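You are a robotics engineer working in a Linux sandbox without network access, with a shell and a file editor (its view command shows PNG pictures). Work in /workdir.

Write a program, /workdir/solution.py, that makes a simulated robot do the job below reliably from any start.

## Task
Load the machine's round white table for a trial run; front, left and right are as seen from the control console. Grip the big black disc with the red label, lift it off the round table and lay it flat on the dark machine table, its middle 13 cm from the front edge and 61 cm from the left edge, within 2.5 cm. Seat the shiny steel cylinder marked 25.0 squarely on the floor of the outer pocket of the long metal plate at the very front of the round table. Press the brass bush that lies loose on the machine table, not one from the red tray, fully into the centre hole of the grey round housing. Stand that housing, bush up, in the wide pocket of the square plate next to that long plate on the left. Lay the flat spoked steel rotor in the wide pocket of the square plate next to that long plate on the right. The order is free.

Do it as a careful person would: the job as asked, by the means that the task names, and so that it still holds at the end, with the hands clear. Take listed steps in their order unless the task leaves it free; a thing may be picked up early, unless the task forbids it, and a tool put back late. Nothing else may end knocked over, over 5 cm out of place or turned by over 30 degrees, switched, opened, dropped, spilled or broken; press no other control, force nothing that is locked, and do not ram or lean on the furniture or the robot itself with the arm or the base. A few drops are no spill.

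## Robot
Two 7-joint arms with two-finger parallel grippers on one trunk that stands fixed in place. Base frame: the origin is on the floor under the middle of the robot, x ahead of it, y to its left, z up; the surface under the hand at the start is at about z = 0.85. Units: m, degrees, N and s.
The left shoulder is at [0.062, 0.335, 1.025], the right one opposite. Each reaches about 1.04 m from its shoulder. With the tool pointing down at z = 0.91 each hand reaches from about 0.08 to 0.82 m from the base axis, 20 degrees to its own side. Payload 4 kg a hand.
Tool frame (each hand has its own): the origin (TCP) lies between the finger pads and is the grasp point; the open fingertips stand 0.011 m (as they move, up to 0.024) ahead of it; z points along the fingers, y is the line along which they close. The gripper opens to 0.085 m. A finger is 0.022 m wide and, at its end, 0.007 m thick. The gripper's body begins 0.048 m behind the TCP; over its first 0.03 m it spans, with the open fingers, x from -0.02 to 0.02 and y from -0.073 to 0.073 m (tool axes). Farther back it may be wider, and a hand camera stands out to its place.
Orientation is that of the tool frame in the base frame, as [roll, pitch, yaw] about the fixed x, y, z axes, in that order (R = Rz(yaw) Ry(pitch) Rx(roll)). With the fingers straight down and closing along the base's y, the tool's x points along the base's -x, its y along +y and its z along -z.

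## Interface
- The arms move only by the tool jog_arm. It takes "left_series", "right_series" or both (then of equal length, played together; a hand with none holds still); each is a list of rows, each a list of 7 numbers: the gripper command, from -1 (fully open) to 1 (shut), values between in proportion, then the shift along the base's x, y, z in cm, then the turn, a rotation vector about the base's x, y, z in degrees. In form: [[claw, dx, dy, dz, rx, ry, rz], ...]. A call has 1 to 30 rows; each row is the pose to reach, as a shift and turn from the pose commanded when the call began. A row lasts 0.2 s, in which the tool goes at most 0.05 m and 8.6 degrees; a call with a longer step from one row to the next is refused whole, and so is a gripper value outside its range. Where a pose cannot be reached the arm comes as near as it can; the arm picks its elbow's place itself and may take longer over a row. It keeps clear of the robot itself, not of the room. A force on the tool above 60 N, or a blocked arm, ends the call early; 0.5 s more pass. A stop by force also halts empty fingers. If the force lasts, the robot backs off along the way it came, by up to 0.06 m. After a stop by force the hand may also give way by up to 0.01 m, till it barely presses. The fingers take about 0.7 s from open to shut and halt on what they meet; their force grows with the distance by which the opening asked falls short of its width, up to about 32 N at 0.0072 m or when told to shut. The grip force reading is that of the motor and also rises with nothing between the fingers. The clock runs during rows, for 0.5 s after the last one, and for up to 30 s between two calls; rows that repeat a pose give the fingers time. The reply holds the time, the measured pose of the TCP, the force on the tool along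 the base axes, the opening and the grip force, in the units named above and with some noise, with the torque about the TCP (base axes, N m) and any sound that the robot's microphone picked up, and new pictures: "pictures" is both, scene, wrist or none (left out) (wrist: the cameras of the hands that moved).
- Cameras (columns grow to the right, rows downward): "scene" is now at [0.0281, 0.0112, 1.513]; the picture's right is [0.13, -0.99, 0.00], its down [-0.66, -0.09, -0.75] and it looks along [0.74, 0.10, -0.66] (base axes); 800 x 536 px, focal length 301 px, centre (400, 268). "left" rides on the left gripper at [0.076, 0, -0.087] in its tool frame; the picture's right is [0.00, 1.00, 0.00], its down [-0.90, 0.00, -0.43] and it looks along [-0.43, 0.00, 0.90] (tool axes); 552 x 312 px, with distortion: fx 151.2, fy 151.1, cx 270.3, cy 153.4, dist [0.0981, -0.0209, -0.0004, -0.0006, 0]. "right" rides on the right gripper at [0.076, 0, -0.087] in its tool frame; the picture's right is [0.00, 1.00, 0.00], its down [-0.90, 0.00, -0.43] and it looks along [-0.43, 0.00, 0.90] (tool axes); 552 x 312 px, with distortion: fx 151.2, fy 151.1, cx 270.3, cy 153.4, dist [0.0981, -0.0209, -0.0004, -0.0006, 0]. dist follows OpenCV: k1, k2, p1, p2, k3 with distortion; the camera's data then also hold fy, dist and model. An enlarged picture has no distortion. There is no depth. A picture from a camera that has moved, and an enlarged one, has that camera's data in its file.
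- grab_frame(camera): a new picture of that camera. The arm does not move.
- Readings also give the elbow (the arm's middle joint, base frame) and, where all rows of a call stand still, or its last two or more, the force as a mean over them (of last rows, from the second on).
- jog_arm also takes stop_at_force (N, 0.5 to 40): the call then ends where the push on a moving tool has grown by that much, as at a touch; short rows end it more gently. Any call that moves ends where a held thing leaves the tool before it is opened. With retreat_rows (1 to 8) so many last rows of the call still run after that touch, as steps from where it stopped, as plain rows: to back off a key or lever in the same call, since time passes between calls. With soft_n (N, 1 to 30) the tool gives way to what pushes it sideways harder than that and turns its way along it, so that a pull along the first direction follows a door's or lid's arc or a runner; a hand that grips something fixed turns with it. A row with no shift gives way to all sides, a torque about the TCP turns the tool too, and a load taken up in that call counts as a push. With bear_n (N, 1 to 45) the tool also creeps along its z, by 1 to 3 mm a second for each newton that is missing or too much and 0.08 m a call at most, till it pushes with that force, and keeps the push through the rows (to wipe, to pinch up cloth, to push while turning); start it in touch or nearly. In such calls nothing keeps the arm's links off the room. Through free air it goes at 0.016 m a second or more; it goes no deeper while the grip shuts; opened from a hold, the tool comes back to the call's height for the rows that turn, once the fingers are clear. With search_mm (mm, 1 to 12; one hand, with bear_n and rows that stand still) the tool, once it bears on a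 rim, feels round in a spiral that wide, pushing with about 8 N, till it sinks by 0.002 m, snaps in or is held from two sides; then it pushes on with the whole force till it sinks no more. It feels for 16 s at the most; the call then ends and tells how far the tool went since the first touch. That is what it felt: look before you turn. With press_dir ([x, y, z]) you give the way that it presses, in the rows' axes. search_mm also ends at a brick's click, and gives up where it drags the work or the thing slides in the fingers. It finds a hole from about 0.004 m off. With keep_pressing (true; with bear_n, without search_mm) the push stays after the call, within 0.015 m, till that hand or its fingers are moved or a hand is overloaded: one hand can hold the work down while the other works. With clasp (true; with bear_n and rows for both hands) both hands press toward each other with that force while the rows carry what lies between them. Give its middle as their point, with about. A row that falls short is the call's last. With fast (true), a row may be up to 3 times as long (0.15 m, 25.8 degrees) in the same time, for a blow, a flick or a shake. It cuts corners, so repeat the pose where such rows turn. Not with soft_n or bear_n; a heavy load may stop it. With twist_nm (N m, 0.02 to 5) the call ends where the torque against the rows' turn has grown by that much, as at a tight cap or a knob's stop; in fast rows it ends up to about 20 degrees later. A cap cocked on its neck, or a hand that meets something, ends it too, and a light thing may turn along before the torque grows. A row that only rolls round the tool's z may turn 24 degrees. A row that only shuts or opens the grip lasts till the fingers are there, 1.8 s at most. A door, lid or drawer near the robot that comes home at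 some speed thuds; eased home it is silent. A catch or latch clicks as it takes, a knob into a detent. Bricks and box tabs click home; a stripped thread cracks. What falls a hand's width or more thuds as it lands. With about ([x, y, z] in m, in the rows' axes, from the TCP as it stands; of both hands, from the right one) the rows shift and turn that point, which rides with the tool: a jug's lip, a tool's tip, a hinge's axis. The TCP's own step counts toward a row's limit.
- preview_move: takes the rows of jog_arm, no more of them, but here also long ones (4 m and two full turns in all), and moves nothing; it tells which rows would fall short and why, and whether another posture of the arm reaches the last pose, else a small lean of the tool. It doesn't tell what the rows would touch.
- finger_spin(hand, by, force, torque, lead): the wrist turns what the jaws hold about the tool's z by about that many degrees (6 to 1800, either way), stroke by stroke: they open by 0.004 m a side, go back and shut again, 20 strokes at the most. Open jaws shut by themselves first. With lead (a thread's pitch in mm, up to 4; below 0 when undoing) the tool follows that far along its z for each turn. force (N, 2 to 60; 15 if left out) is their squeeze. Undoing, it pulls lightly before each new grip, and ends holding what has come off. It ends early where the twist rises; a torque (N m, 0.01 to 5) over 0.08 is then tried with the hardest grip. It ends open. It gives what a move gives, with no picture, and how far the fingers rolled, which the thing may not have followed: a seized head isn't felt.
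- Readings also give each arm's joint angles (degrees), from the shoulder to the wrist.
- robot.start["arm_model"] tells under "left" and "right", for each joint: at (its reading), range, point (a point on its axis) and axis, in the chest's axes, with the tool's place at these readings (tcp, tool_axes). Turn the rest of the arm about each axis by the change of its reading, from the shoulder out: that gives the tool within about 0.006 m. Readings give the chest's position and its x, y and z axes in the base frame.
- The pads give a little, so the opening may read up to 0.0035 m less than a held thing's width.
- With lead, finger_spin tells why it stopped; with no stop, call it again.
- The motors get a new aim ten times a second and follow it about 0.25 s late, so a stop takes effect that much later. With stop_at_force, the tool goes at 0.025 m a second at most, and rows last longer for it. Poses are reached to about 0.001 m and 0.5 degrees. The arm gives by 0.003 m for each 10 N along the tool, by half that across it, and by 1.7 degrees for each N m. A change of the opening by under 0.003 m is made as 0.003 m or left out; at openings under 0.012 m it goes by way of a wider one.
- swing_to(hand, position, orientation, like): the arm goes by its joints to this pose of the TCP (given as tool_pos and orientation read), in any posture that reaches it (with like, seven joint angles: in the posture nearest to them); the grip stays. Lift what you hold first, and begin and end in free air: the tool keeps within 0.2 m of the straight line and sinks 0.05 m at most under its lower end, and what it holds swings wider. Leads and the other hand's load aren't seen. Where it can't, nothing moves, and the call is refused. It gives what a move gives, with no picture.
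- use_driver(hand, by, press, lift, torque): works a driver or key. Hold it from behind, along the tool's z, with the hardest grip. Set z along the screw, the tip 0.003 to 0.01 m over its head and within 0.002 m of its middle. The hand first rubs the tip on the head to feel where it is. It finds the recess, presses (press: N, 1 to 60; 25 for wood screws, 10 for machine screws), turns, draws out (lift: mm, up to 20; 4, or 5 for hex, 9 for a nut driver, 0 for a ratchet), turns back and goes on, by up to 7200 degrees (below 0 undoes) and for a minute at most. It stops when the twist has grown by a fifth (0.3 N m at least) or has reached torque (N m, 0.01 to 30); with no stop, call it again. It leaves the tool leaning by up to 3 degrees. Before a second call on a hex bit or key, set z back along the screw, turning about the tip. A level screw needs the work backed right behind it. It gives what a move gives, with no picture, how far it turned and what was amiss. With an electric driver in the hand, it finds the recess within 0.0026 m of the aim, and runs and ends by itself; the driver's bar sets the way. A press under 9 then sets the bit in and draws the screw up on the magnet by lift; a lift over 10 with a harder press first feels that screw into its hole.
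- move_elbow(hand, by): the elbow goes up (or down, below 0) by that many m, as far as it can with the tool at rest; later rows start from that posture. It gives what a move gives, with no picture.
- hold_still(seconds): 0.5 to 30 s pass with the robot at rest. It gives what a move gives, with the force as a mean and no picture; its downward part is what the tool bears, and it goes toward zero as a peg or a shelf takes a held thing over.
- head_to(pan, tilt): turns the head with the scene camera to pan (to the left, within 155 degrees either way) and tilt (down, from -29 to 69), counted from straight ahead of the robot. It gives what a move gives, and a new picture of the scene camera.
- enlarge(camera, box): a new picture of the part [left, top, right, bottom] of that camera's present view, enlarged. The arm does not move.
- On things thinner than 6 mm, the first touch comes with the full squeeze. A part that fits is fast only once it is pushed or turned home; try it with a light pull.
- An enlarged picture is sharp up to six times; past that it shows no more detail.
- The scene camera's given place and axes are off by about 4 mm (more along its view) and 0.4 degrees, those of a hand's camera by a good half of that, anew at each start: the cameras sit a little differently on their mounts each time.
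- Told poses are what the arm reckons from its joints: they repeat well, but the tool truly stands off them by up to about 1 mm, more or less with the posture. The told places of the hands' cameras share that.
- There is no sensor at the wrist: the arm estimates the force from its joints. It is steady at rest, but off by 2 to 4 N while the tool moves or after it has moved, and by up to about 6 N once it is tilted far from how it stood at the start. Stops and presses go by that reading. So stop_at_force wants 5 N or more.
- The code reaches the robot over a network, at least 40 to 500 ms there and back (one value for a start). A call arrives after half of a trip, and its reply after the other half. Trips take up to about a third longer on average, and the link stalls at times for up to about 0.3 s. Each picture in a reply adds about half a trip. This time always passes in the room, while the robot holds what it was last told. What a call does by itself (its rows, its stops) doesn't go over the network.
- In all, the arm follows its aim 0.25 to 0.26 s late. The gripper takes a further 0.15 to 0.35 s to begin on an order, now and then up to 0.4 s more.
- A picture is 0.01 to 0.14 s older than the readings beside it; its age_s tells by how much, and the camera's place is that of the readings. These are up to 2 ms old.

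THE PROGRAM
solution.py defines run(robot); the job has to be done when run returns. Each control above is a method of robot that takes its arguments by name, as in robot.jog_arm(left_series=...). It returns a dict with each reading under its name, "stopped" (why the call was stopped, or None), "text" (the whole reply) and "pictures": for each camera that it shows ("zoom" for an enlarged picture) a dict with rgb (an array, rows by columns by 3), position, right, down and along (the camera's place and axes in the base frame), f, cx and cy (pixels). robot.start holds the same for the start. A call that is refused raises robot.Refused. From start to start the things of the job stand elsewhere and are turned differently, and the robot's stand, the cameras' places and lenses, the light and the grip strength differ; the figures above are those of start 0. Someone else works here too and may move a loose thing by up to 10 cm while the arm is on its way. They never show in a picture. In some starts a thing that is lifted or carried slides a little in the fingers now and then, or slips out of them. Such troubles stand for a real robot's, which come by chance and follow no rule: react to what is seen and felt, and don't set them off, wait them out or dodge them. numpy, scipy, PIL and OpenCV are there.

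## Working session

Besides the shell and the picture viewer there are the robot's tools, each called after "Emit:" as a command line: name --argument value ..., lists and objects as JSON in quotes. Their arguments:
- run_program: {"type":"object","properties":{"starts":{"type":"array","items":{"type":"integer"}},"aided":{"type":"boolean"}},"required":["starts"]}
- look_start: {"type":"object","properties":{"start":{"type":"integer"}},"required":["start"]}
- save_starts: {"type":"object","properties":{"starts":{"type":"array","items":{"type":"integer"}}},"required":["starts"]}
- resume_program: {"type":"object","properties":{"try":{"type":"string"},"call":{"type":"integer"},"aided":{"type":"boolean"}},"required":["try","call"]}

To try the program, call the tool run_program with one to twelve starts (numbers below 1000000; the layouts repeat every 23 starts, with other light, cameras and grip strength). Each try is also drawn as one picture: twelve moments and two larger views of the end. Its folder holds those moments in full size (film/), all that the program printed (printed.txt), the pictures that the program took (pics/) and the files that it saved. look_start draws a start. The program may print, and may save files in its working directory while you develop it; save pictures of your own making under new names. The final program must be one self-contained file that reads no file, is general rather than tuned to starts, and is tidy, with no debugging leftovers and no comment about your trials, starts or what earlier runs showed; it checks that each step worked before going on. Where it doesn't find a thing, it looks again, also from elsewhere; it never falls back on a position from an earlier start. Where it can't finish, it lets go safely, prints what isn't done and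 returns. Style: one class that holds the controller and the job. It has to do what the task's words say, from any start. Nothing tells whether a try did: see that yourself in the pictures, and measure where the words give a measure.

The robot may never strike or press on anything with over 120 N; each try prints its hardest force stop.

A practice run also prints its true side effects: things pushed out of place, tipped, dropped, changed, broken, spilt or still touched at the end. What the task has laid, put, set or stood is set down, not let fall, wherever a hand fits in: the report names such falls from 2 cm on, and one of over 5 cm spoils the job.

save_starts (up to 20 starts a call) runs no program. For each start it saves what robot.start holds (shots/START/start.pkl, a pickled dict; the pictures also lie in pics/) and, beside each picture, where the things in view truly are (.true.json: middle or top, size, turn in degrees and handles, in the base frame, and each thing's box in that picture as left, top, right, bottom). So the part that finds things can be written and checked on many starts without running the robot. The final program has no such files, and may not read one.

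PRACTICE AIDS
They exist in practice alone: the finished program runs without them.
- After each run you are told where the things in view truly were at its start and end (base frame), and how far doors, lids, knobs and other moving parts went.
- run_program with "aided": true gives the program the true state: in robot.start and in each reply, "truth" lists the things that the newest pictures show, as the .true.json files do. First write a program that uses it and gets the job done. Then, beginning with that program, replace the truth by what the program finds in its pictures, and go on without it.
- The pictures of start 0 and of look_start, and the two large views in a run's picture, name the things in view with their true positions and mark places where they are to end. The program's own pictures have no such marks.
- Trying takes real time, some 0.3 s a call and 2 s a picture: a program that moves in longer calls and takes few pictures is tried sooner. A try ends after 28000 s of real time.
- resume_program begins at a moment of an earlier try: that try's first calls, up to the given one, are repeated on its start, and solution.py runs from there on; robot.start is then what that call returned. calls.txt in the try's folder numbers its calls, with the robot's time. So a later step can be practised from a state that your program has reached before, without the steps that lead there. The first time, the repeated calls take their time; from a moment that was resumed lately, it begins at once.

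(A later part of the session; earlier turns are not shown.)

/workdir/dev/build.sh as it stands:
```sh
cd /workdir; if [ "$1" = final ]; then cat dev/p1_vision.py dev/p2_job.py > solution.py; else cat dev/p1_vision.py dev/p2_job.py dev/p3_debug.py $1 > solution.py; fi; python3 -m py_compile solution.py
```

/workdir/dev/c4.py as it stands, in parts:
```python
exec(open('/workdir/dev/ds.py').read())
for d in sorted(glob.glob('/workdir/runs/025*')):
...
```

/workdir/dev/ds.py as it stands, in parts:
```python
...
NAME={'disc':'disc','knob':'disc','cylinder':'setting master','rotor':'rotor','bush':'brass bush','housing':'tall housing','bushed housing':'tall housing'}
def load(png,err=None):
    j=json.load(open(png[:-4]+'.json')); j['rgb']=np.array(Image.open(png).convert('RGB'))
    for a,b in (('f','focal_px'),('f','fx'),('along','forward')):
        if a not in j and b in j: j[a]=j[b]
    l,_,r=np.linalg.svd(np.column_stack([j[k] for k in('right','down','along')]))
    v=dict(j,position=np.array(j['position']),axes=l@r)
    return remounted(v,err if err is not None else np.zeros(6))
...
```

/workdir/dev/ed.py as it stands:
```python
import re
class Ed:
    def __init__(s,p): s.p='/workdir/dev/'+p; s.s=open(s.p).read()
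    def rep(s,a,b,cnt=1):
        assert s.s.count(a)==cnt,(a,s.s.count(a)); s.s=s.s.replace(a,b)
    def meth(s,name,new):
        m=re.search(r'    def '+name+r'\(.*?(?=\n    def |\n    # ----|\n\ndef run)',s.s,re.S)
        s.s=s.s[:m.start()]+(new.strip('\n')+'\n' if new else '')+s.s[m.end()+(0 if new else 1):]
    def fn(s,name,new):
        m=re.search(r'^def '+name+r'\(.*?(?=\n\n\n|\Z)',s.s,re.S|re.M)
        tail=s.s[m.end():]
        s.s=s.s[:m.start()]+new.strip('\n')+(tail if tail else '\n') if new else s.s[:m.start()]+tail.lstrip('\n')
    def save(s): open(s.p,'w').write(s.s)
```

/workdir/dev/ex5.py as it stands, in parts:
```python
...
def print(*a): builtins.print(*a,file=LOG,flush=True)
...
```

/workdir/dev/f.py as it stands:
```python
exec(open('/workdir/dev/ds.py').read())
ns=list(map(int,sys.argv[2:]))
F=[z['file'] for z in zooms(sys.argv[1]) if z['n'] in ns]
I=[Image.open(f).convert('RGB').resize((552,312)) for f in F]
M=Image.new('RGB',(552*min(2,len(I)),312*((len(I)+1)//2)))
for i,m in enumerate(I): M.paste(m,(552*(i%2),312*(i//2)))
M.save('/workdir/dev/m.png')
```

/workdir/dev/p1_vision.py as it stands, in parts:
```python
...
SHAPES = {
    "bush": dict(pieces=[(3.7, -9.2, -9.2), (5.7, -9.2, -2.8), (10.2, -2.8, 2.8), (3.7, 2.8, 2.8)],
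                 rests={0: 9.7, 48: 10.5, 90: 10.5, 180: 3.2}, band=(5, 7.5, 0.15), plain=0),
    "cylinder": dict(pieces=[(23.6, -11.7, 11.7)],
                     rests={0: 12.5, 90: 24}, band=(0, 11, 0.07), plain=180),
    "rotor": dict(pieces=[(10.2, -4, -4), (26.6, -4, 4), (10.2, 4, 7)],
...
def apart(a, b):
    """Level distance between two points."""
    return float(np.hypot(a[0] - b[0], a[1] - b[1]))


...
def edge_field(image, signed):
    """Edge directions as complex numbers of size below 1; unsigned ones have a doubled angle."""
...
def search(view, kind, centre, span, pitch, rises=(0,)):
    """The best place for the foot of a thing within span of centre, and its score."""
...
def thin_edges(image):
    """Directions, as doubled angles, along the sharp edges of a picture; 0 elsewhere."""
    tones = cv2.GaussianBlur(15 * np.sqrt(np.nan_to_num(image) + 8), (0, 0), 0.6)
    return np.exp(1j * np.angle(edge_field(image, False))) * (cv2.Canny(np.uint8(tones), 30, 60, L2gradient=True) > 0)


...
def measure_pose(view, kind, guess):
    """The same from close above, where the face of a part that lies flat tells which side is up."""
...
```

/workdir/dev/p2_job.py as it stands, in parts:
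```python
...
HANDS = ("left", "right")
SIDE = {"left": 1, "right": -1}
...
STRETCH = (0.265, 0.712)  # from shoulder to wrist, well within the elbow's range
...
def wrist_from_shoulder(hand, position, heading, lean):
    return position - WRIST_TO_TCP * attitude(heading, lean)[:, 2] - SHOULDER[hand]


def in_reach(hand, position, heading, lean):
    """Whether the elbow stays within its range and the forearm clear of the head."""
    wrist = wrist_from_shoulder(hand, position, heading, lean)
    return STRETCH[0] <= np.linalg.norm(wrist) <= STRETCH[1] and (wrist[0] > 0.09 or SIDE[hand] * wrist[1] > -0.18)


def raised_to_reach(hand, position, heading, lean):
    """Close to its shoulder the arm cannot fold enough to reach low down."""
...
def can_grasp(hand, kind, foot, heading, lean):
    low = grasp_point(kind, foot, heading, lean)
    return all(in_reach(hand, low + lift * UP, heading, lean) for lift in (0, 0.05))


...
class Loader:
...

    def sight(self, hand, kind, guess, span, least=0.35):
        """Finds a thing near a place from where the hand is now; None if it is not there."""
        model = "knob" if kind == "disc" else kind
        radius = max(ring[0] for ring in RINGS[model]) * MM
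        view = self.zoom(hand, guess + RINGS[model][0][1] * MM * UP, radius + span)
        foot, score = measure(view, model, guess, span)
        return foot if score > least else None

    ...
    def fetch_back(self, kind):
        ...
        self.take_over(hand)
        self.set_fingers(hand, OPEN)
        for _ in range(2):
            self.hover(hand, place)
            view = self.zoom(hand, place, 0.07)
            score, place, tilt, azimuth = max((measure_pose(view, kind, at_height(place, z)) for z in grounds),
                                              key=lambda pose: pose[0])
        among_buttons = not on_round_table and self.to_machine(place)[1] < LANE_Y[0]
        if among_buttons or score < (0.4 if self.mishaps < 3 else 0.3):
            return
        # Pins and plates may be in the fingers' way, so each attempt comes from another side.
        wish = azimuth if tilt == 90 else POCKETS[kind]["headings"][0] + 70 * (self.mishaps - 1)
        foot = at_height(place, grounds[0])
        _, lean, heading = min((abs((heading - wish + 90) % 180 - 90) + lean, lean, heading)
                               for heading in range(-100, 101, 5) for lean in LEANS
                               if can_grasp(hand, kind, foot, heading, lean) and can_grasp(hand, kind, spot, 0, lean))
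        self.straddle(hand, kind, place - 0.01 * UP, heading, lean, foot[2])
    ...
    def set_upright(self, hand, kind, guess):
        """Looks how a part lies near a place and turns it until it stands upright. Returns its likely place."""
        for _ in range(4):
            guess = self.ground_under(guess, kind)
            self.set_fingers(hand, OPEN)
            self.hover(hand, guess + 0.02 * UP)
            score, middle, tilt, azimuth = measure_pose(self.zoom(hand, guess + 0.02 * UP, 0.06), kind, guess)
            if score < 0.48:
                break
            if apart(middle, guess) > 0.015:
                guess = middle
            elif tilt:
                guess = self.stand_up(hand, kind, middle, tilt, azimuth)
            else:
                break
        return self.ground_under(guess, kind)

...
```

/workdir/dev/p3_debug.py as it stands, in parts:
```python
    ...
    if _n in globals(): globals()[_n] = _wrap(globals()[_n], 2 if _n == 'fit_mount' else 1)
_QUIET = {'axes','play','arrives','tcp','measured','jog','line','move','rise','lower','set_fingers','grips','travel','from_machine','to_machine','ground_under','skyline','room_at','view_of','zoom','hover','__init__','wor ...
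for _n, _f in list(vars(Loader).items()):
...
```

```bash
cd /workdir && L=runs/027_start114/log.txt; grep -n "!! load_pocket\|> fetch_back bushed\|TRUE tall" $L | sed 's/ \+/ /g' | cut -c1-90 | sed -n '8,40p'; n=$(grep -n "TRUE tall housing .0.31, -0.03" $L | head -1 | cut -d: -f1); sed -n "$((n)),$((n+34))p" $L | grep -v "enlarge\|> sight\|= fit_foot\|> clear_h\|= search" | sed 's/ \+/ /g' | cut -c1-175
```

```text
363: TRUE tall housing [0.316, -0.027, 0.877] 0 [0.862, 0.892]
367: TRUE tall housing [0.635, -0.008, 0.994] 0 [0.979, 1.009]
371: TRUE tall housing [0.634, -0.008, 0.994] 0 [0.979, 1.009]
377: TRUE tall housing [0.646, 0.017, 0.993] 0 [0.978, 1.008]
381: TRUE tall housing [0.661, 0.058, 0.953] 114 [0.917, 0.99]
386: !! load_pocket RuntimeError('the bushed housing slipped out of the fingers')
416: > fetch_back bushed housing
504: !! load_pocket RuntimeError('the right arm did not get there: it fell short')
532: > fetch_back bushed housing
615: !! load_pocket RuntimeError('the right arm did not get there: it fell short')
643: > fetch_back bushed housing
667: TRUE tall housing [0.66, 0.059, 0.953] 113 [0.917, 0.99]
672: TRUE tall housing [0.66, 0.06, 0.958] 113 [0.922, 0.994]
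676: TRUE tall housing [0.665, 0.056, 0.966] 113 [0.93, 1.002]
681: TRUE tall housing [0.324, -0.023, 0.915] 113 [0.879, 0.951]
685: TRUE tall housing [0.322, -0.022, 0.911] 113 [0.874, 0.947]
689: TRUE tall housing [0.322, -0.022, 0.911] 113 [0.875, 0.947]
691: TRUE tall housing [0.322, -0.022, 0.889] 113 [0.853, 0.925]
694: TRUE tall housing [0.322, -0.022, 0.874] 113 [0.838, 0.911]
698: TRUE tall housing [0.31, -0.03, 0.872] 90 [0.841, 0.904]
796: !! load_pocket RuntimeError('the right arm did not get there: it fell short')
821: > fetch_back bushed housing
913: !! load_pocket RuntimeError('the right arm did not get there: it fell short')
938: > fetch_back bushed housing
1031: !! load_pocket RuntimeError('the right arm did not get there: it fell short')
1056: > fetch_back bushed housing
1146: !! load_pocket RuntimeError('the right arm did not get there: it fell short')
1171: > fetch_back bushed housing
1260: !! load_pocket RuntimeError('the right arm did not get there: it fell short')
1285: > fetch_back bushed housing
1372: !! load_pocket RuntimeError('the right arm did not get there: it fell short')
1397: > fetch_back bushed housing
1487: !! load_pocket RuntimeError('the right arm did not get there: it fell short')
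 TRUE tall housing [0.31, -0.03, 0.872] 90 [0.841, 0.904]
 TRUE brass bush [0.318, -0.028, 0.872] 90 [0.861, 0.883]
 #230 jog_a l 620.5 [329.8 -21.8 927.3] (179.9,-16.3,-0.1) F (0.3,0.9,-3) w 57.7 J (83,22,28,108,5,44,-61) 
 > pick bushed housing [661.7 36.4 929.0] (-29.5,60.5)
 > plan_grasp bushed housing [330.8 -21.2 850.0] [661.7 36.4 929.0]
 = plan_grasp bushed housing [330.8 -21.2 850.0] [661.7 36.4 929.0] -> (right,12,0,60.5)
 #231 jog_a l 625.2 [349.8 600.0 1119.4] (179.8,0,-0.1) F (2.1,0,-0.8) w 57.7 J (82,-29,93,82,29,96,14) 
 > unwind left
 #232 swing l 630.6 [349.6 600.4 1120.2] (179.9,-0.2,-0.2) F (0.3,-0.6,-1) w 57.7 J (-15,12,37,81,-7,89,51) 
 > locate right bushed housing
 > set_upright right bushed housing [330.8 -21.2 850.0]
 #233 jog_a r 635.0 [300.7 -55.8 924.9] (179.7,-17.9,48.8) F (0.9,0.7,0.6) w 85.3 J (45,7,-4,129,2,27,-2) 
 = measure_pose bushed housing [330.8 -21.2 850.0] -> (0.4622,[310.0 -31.0 874.0],90,13)
 = set_upright right bushed housing [330.8 -21.2 850.0] -> [330.8 -21.2 850.0]
 > inspect right bushed housing [330.8 -21.2 850.0]
 #235 jog_a r 640.3 [301.1 -55.9 932.2] (179.7,-17.9,48.7) F (0.4,0.9,0.1) w 85.3 J (45,6,-4,128,2,28,-1) 
 #237 jog_a r 643.1 [300.4 -56.2 1001.9] (179.8,-17.9,48.7) F (0.2,0.6,0.8) w 85.3 J (44,-1,-4,119,0,44,0) 
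 > set_upright right bushed housing [307.8 -31.2 850.0]
 #239 jog_a r 650.9 [278.9 -67.0 925.1] (179.3,-18.1,50.2) F (-1.9,0.3,1.8) w 85.3 J (45,4,-6,132,3,26,-4) 
 = measure_pose bushed housing [307.8 -31.2 850.0] -> (0.3704,[308.0 -31.0 874.0],90,13)
 = set_upright right bushed housing [307.8 -31.2 850.0] -> [307.8 -31.2 850.0]
 > inspect right bushed housing [307.8 -31.2 850.0]
 #241 jog_a r 656.6 [278.9 -66.9 932.3] (179.3,-18.1,50.2) F (-1.6,-0.1,0.3) w 85.3 J (45,3,-6,131,3,28,-3) 
```

```bash
cd /workdir && python3 dev/f.py 027_start114 234 240; grep -h "= measure_pose" runs/0{1,2}*/log.txt | grep " 850.0\] ->" | python3 -c "
import sys,re,collections
D=collections.defaultdict(list)
for l in sys.stdin:
    m=re.search(r'measure_pose ([a-z ]+) \[.*-> \(([-\d.e]+),',l); D[m[1]].append(float(m[2]))
import numpy as np
for k,v in D.items(): print(k,np.histogram(v,np.arange(0,1.01,.05))[0])
"
```

```text
bush [0 0 0 0 0 0 0 0 0 1 1 1 0 1 1 7 8 9 2 0]
bushed housing [ 0  0  2  9  7  5  1  6 13  9  6  4  4  3  6  9  6 13  0  0]
rotor [ 0  0  0  0  1  0  0  0  0  0  0  0  1  6  2  4  5 15  0  0]
cylinder [ 3  2 15  3  0  0  2  4  1  2  3  6  1  2  1  5 10 26 11  0]Traceback (most recent call last):
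    fh = fp.fileno()
         ^^^^^^^^^
AttributeError: '_idat' object has no attribute 'fileno'

During handling of the above exception, another exception occurred:

Traceback (most recent call last):
  File "/workdir/dev/f.py", line 7, in <module>
    M.save('/workdir/dev/m.png')
    ~~~~~~^^^^^^^^^^^^^^^^^^^^^^
ValueError: cannot write empty image
```

View /workdir/dev/m.png

```bash
cd /workdir && cat dev/ds.py; ls runs/027_start114/pics | wc -l; ls runs/027_start114/pics | tail -4; df -h /workdir | tail -1
```

```text
"""offline dataset of hand-camera zooms from run logs"""
import re,glob,json,numpy as np,sys
from PIL import Image
exec(open('/workdir/dev/p1_vision.py').read()); exec(open('/workdir/dev/p2_job.py').read())
NAME={'disc':'disc','knob':'disc','cylinder':'setting master','rotor':'rotor','bush':'brass bush','housing':'tall housing','bushed housing':'tall housing'}
def load(png,err=None):
    j=json.load(open(png[:-4]+'.json')); j['rgb']=np.array(Image.open(png).convert('RGB'))
    for a,b in (('f','focal_px'),('f','fx'),('along','forward')):
        if a not in j and b in j: j[a]=j[b]
    l,_,r=np.linalg.svd(np.column_stack([j[k] for k in('right','down','along')]))
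    v=dict(j,position=np.array(j['position']),axes=l@r)
    return remounted(v,err if err is not None else np.zeros(6))
def zooms(pat):
    for d in sorted(glob.glob(f'/workdir/runs/{pat}')):
        files=sorted(glob.glob(d+'/pics/*_zoom.png'),key=lambda f:int(f.split('/')[-1].split('_')[0])); k=-1; err={}; T={}; stack=[]; cur=None; pose={}
        for l in open(d+'/log.txt'):
            m=re.search(r'TRUE ([a-z ]+) (\[.*?\]) (\d+) (\[.*?\])',l)
            if m: T[m[1]]=(np.array(eval(m[2])),int(m[3]),eval(m[4])); continue
            depth=(len(l)-len(l.lstrip()))//2
            m=re.match(r' *> (\w+)',l)
            if m: stack=stack[:depth]+[m[1]]
            m=re.search(r'#(\d+) jog_a (\w) [\d.]+ \[(.*?)\] \(.*?,(.*?),(.*?)\)',l)
            if m: pose[m[2]]=(np.array(list(map(float,m[3].split())))/1000,float(m[5]),-float(m[4]))
            m=re.search(r'#(\d+) enlarge (\w+)',l)
            if m: k+=1; cur=(int(m[1]),m[2],stack[:depth]); cam=m[2]
            m=re.search(r'= fit_mount .*-> \(\((.*?)\)',l)
            if m: err[cam]=np.array(eval(m[1]))
            m=re.search(r'= search ([a-z ]+) \[(.*?)\].*-> \(\[(.*?)\],(.*?)\)',l)
            if m and cur and k<len(files):
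                A=lambda s:np.array(list(map(float,s.split())))/1000
                yield dict(run=d.split('/')[-1],n=cur[0],cam=cur[1],stack=cur[2],model=m[1],guess=A(m[2]),found=A(m[3]),score=float(m[4]),true=T.get(NAME.get(m[1])),T=dict(T),file=files[k],err=err.get(cur[1]),pose=pose.get(cur[1][0]))
                cur=None
614
864_zoom.json
864_zoom.png
865_zoom.json
865_zoom.png
/dev/vda        252G  4.8G   77G   6% /
```

```bash
cd /workdir && cat > dev/z.py <<'E'
import sys,re,glob
from PIL import Image
def zfile(run,n):
    d=glob.glob(f'/workdir/runs/{run}')[0]
    files=sorted(glob.glob(d+'/pics/*_zoom.png'),key=lambda f:int(f.split('/')[-1].split('_')[0]))
    ns=[int(m[1]) for l in open(d+'/log.txt') for m in [re.search(r'#(\d+) enlarge',l)] if m]
    return files[ns.index(n)]
if __name__=='__main__':
    I=[Image.open(zfile(sys.argv[1],int(n))).convert('RGB').resize((552,312)) for n in sys.argv[2:]]
    M=Image.new('RGB',(552*min(2,len(I)),312*((len(I)+1)//2)))
    for i,m in enumerate(I): M.paste(m,(552*(i%2),312*(i//2)))
    M.save('/workdir/dev/m.png')
E
python3 dev/z.py 027_start114 234 240
```

```text
(no output)
```

View /workdir/dev/m.png

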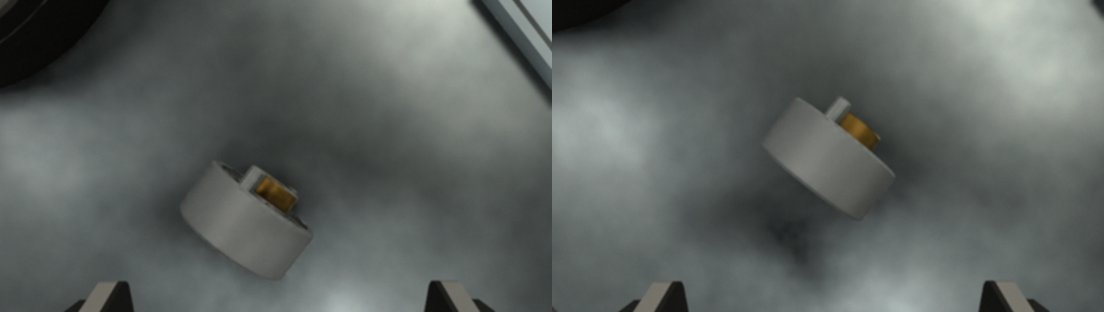

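```bash
cd /workdir && nproc && cat > dev/mp.py <<'E'
exec(open('/workdir/dev/ds.py').read())
from multiprocessing import Pool
cv2.setNumThreads(1)
def items():
    for d in sorted(glob.glob('/workdir/runs/0[12]*')):
        import os
        if not os.path.exists(d+'/log.txt'): continue
        files=sorted(glob.glob(d+'/pics/*_zoom.png'),key=lambda f:int(f.split('/')[-1].split('_')[0])); k=-1; err={}; T={}; seen=set()
        for l in open(d+'/log.txt'):
            m=re.search(r'TRUE ([a-z ]+) (\[.*?\]) (\d+) (\[.*?\])',l)
            if m: T[m[1]]=(np.array(eval(m[2])),int(m[3])); continue
            m=re.search(r'#(\d+) enlarge (\w+)',l)
            if m: k+=1; n=int(m[1]); cam=m[2]
            m=re.search(r'= fit_mount .*-> \(\((.*?)\)',l)
            if m: err[cam]=np.array(eval(m[1]))
            m=re.search(r'= measure_pose ([a-z ]+) \[(.*?) 850.0\] -> \((.*?),',l)
            if m and k<len(files) and NAME[m[1]] in T:
                g=np.array([*map(float,m[2].split()),850])/1000; t=T[NAME[m[1]]]
                key=(m[1],tuple(np.round(g*100)),t[1])
                if key in seen: continue
                seen.add(key)
                yield dict(run=d.split('/')[-1],n=n,kind=m[1],guess=g,true=t,file=files[k],err=err.get(cam))
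def make(lo,hi,adapt=0):
    def te(image):
        tones = cv2.GaussianBlur(15 * np.sqrt(np.nan_to_num(image) + 8), (0, 0), adapt or 0.6)
        return np.exp(1j * np.angle(edge_field(image, False))) * (cv2.Canny(np.uint8(tones), lo, hi, L2gradient=True) > 0)
    return te
V=[make(30,60),make(20,40),make(14,30),make(12,24,0.9)]
def one(it):
    global thin_edges
    v=load(it['file'],it['err']); out=[]
    for te in V:
        thin_edges=te; out.append(measure_pose(v,it['kind'],it['guess']))
    return out
if __name__=='__main__':
    I=list(items()); print(len(I))
    R=Pool().map(one,I)
    import pickle; pickle.dump((I,R),open('/tmp/mp.pkl','wb'))
    for kind in SHAPES:
        for j in range(len(V)):
            pos=[];neg=[];wrong=[]
            for it,r in zip(I,R):
                if it['kind']!=kind: continue
                s,mid,tilt,az=r[j]; t,tt=it['true']
                if abs(t-it['guess'])[:2].max()<0.033:
                    ok=apart(mid,t)<0.008 and (abs(tilt-tt)<25 or (kind=='cylinder' and 0))
                    (pos if ok else wrong).append(s)
                else: neg.append(s)
            print(kind,j,'pos',len(pos),np.round(sorted(pos)[:5],2),'wrong',np.round(wrong,2),'neg',len(neg),np.round(sorted(neg)[::-1][:5],2))
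E
time python3 dev/mp.py
```

```text
2
177
Still running in the background as job /tmp/bash_jobs.1000/97b3c7e35d17 (pid 6921).
```

```bash
cat /tmp/bash_jobs.1000/97b3c7e35d17/stdout
```

```text
2
177
bush 0 pos 22 [0.54 0.58 0.69 0.72 0.76] wrong [] neg 1 [0.73]
bush 1 pos 22 [0.54 0.58 0.69 0.72 0.76] wrong [] neg 1 [0.31]
bush 2 pos 22 [0.54 0.58 0.69 0.72 0.75] wrong [] neg 1 [0.41]
bush 3 pos 22 [0.57 0.58 0.68 0.71 0.77] wrong [] neg 1 [0.52]
cylinder 0 pos 57 [0.39 0.46 0.52 0.53 0.56] wrong [] neg 13 [0.85 0.55 0.45 0.37 0.34]
cylinder 1 pos 57 [0.39 0.49 0.53 0.56 0.58] wrong [] neg 13 [0.85 0.53 0.42 0.38 0.34]
cylinder 2 pos 56 [0.39 0.48 0.52 0.55 0.56] wrong [0.73] neg 13 [0.85 0.53 0.39 0.36 0.28]
cylinder 3 pos 56 [0.39 0.51 0.52 0.52 0.54] wrong [0.72] neg 13 [0.85 0.54 0.49 0.36 0.29]
rotor 0 pos 26 [0.63 0.64 0.66 0.68 0.68] wrong [] neg 1 [0.22]
rotor 1 pos 26 [0.67 0.69 0.69 0.69 0.71] wrong [] neg 1 [0.22]
rotor 2 pos 26 [0.68 0.69 0.71 0.73 0.75] wrong [] neg 1 [0.12]
rotor 3 pos 24 [0.69 0.69 0.71 0.72 0.74] wrong [0.84 0.86] neg 1 [0.14]
bushed housing 0 pos 44 [0.37 0.45 0.46 0.53 0.55] wrong [] neg 13 [0.56 0.41 0.37 0.32 0.29]
bushed housing 1 pos 44 [0.45 0.51 0.54 0.6  0.6 ] wrong [] neg 13 [0.42 0.37 0.35 0.31 0.3 ]
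bushed housing 2 pos 44 [0.44 0.57 0.57 0.6  0.6 ] wrong [] neg 13 [0.43 0.37 0.36 0.36 0.31]
bushed housing 3 pos 44 [0.49 0.53 0.58 0.6  0.62] wrong [] neg 13 [0.65 0.4  0.39 0.3  0.3 ]
```

```bash
cd /workdir && L=runs/027_start114/log.txt; grep -A3 "#167 " $L | cut -c1-420 | head -3; grep -B1 "!! locate" $L | grep "#" | cut -c1-200; sed -n '167,168p' runs/027_start114/calls.txt | cut -c1-600
```

```text
        #167 jog_a r 438.5 [161.9 -390.9 996.5] (179.5,-18,-31.3) F (-0.9,0.1,1.2) w 85.3 J (-12,-43,2,141,8,66,-20)  
        !! locate RuntimeError('the right arm did not get there: it fell short')
      !! pick RuntimeError('the right arm did not get there: it fell short')
        #167 jog_a r 438.5 [161.9 -390.9 996.5] (179.5,-18,-31.3) F (-0.9,0.1,1.2) w 85.3 J (-12,-43,2,141,8,66,-20)  
        #201 jog_a r 542.0 [179.4 -352.6 994.4] (179.5,-18,-22.2) F (-2.6,-0.4,-1.5) w 85.3 J (-2,-41,-4,141,5,64,-26)  
      #265 jog_a r 719.4 [163.6 -390.5 994.9] (179.7,-18,-31.6) F (-0.5,0.2,1.6) w 85.3 J (-12,-43,2,141,8,65,-20)  
      #303 jog_a r 818.7 [177.2 -361.8 993.8] (179.5,-18.2,-24.1) F (-1.3,-0.2,0.6) w 85.3 J (-6,-42,-3,141,5,64,-23)  
      #342 jog_a r 925.6 [165.4 -383.4 996.1] (179.5,-17.8,-30.1) F (-1.1,-1.6,-0.2) w 85.3 J (-8,-43,0,141,8,66,-24)  
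      #379 jog_a r 1021.5 [164.2 -389.3 995.4] (179.6,-17.8,-31.3) F (-1.7,-3.3,1.1) w 85.3 J (-11,-43,1,141,8,65,-21)  
      #415 jog_a r 1116.6 [177.1 -362.4 993.5] (179.6,-18.3,-24.2) F (-3.2,-2,1.7) w 85.3 J (-5,-42,-3,141,6,64,-24)  
      #450 jog_a r 1204.6 [160.7 -391.8 996.6] (179.8,-17.9,-32.3) F (-0.5,0.6,0.8) w 85.3 J (-13,-44,2,141,8,66,-20)  
      #487 jog_a r 1294.4 [174.4 -368.3 993.7] (179.7,-18,-26.7) F (-1.7,-0.6,0.7) w 85.3 J (-5,-42,-2,141,7,65,-26)  
167 438.5 s jog_arm
168 441.4 s jog_arm
```

```bash
cd /workdir && python3 - <<'E'
exec(open('/workdir/dev/ds.py').read())
import os,collections
H=collections.defaultdict(lambda:[0,0,0]); E=collections.defaultdict(lambda:[0,0,0])
for d in sorted(glob.glob('/workdir/runs/02[2-7]*')):
    if not os.path.exists(d+'/log.txt'): continue
    L=open(d+'/log.txt').read().split('\n')
    for i,l in enumerate(L[:-1]):
        m=re.search(r'#(\d+) jog_a (\w) [\d.]+ \[(.*?)\] \(.*?,(.*?),(.*?)\).* J \((.*?)\)',l)
        if m:
            h='left' if m[2]=='l' else 'right'
            w=wrist_from_shoulder(h,np.array(list(map(float,m[3].split())))/1000,float(m[5]),-float(m[4]))
            for D,b in ((H,min(8,int(np.hypot(*w[:2])/0.02))),(E,max(134,int(m[6].split(',')[3])))):
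                D[b][0]+=1; D[b][1]+='MISS True' in L[i+1]; D[b][2]+='fell short' in L[i+1]+L[min(i+2,len(L)-1)]
print(sorted(H.items())); print(sorted(E.items()))
E
python3 -c "
import pickle,glob
s=pickle.load(open(glob.glob('/workdir/shots/*/start.pkl')[0],'rb'))
m=s['arm_model']['right']
print(m if not isinstance(m,dict) else {k:(v if k!='joints' else [(j['range'],j['point']) for j in v]) for k,v in m.items()})" | cut -c1-700
```

```text
[(1, [35, 1, 9]), (3, [30, 0, 0]), (4, [20, 0, 0]), (5, [23, 0, 0]), (6, [48, 0, 0]), (7, [100, 0, 0]), (8, [7147, 86, 4])]
[(134, [6914, 86, 4]), (135, [44, 0, 0]), (136, [55, 0, 0]), (137, [27, 0, 0]), (138, [30, 0, 0]), (139, [29, 0, 0]), (140, [70, 0, 0]), (141, [208, 1, 9]), (142, [23, 0, 0]), (143, [1, 0, 0]), (145, [2, 0, 0])]
{'at': [123.23, -15.71, 88.68, 79.69, 15.98, 100.26, 148.36], 'range': [[-175.0, 175.0], [-126.0, 126.0], [-175.0, 175.0], [2.0, 145.0], [-175.0, 175.0], [-117.0, 117.0], [-175.0, 175.0]], 'point': [[0.06, -0.33, -0.1284], [0.0645, -0.3271, 0.0], [0.101, -0.3712, 0.2025], [0.1288, -0.4138, 0.4068], [0.2998, -0.301, 0.4457], [0.3884, -0.2462, 0.4646], [0.3884, -0.246, 0.2972]], 'axis': [[0.0, 0.0, 1.0], [-0.8365, -0.548, 0.0], [-0.1483, 0.2265, -0.9627], [-0.5467, 0.7924, 0.2706], [-0.8374, -0.5167, -0.1785], [-0.5251, 0.8511, -0.0003], [-0.0005, 0.0001, 1.0]], 'slides': [False, False, False, False, False, False, False], 'tcp': [0.3885, -0.246, 0.1551], 'tool_axes': [[-1.0, -0.0006, -0.0005],
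```

```bash
cd /workdir/dev && python3 - <<'E'
from ed import Ed
e=Ed('p1_vision.py')
e.rep("np.uint8(tones), 30, 60,","np.uint8(tones), 20, 40,")
e.save()
e=Ed('p2_job.py')
e.fn('in_reach','''
def in_reach(hand, position, heading, lean):
    """Whether the elbow stays within its range, the forearm clear of the head and the wrist off the first axis."""
    wrist = wrist_from_shoulder(hand, position, heading, lean)
    clear = wrist[0] > 0.09 or (SIDE[hand] * wrist[1] > -0.18 and np.hypot(*wrist[:2]) > 0.06)
    return clear and STRETCH[0] <= np.linalg.norm(wrist) <= STRETCH[1]
''')
e.rep("score < (0.4 if self.mishaps < 3 else 0.3):","score < 0.4 - self.leniency():")
e.rep("            if score < 0.48:\n","            if score < 0.48 - self.leniency():\n")
e.rep('''    def sight(self, hand, kind, guess, span, least=0.35):
''','''    def leniency(self):
        """How much poorer a likeness may be once a fallen part has been missed twice."""
        return 0.08 if self.mishaps > 2 else 0.0

    def sight(self, hand, kind, guess, span, least=0.35):
''')
e.save()
E
sed -i "s/'let_go'}/'let_go','leniency'}/" p3_debug.py; cd /workdir && python3 - <<'E'
exec(open('/workdir/dev/ds.py').read())
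bad=[]
for x in np.arange(0.17,0.5,0.01):
  for y in np.arange(-0.7,0.4,0.01):
    f=np.array([x,y,.85])
    for kind,leans in (('rotor',(12,16,20,24)),('bush',(0,8))):
        if not any(can_grasp(h,kind,f,hd,l) for h in HANDS for l in leans for hd in range(-100,101,10)): bad.append((kind,round(x,2),round(y,2)))
print(len(bad),bad[:10])
E
sh dev/build.sh
```

```text
51 [('bush', np.float64(0.17), np.float64(-0.46)), ('bush', np.float64(0.17), np.float64(-0.45)), ('bush', np.float64(0.17), np.float64(-0.44)), ('bush', np.float64(0.17), np.float64(-0.43)), ('bush', np.float64(0.17), np.float64(-0.42)), ('bush', np.float64(0.17), np.float64(-0.41)), ('bush', np.float64(0.17), np.float64(-0.4)), ('bush', np.float64(0.17), np.float64(-0.39)), ('bush', np.float64(0.17), np.float64(0.39)), ('bush', np.float64(0.18), np.float64(-0.45))]
```

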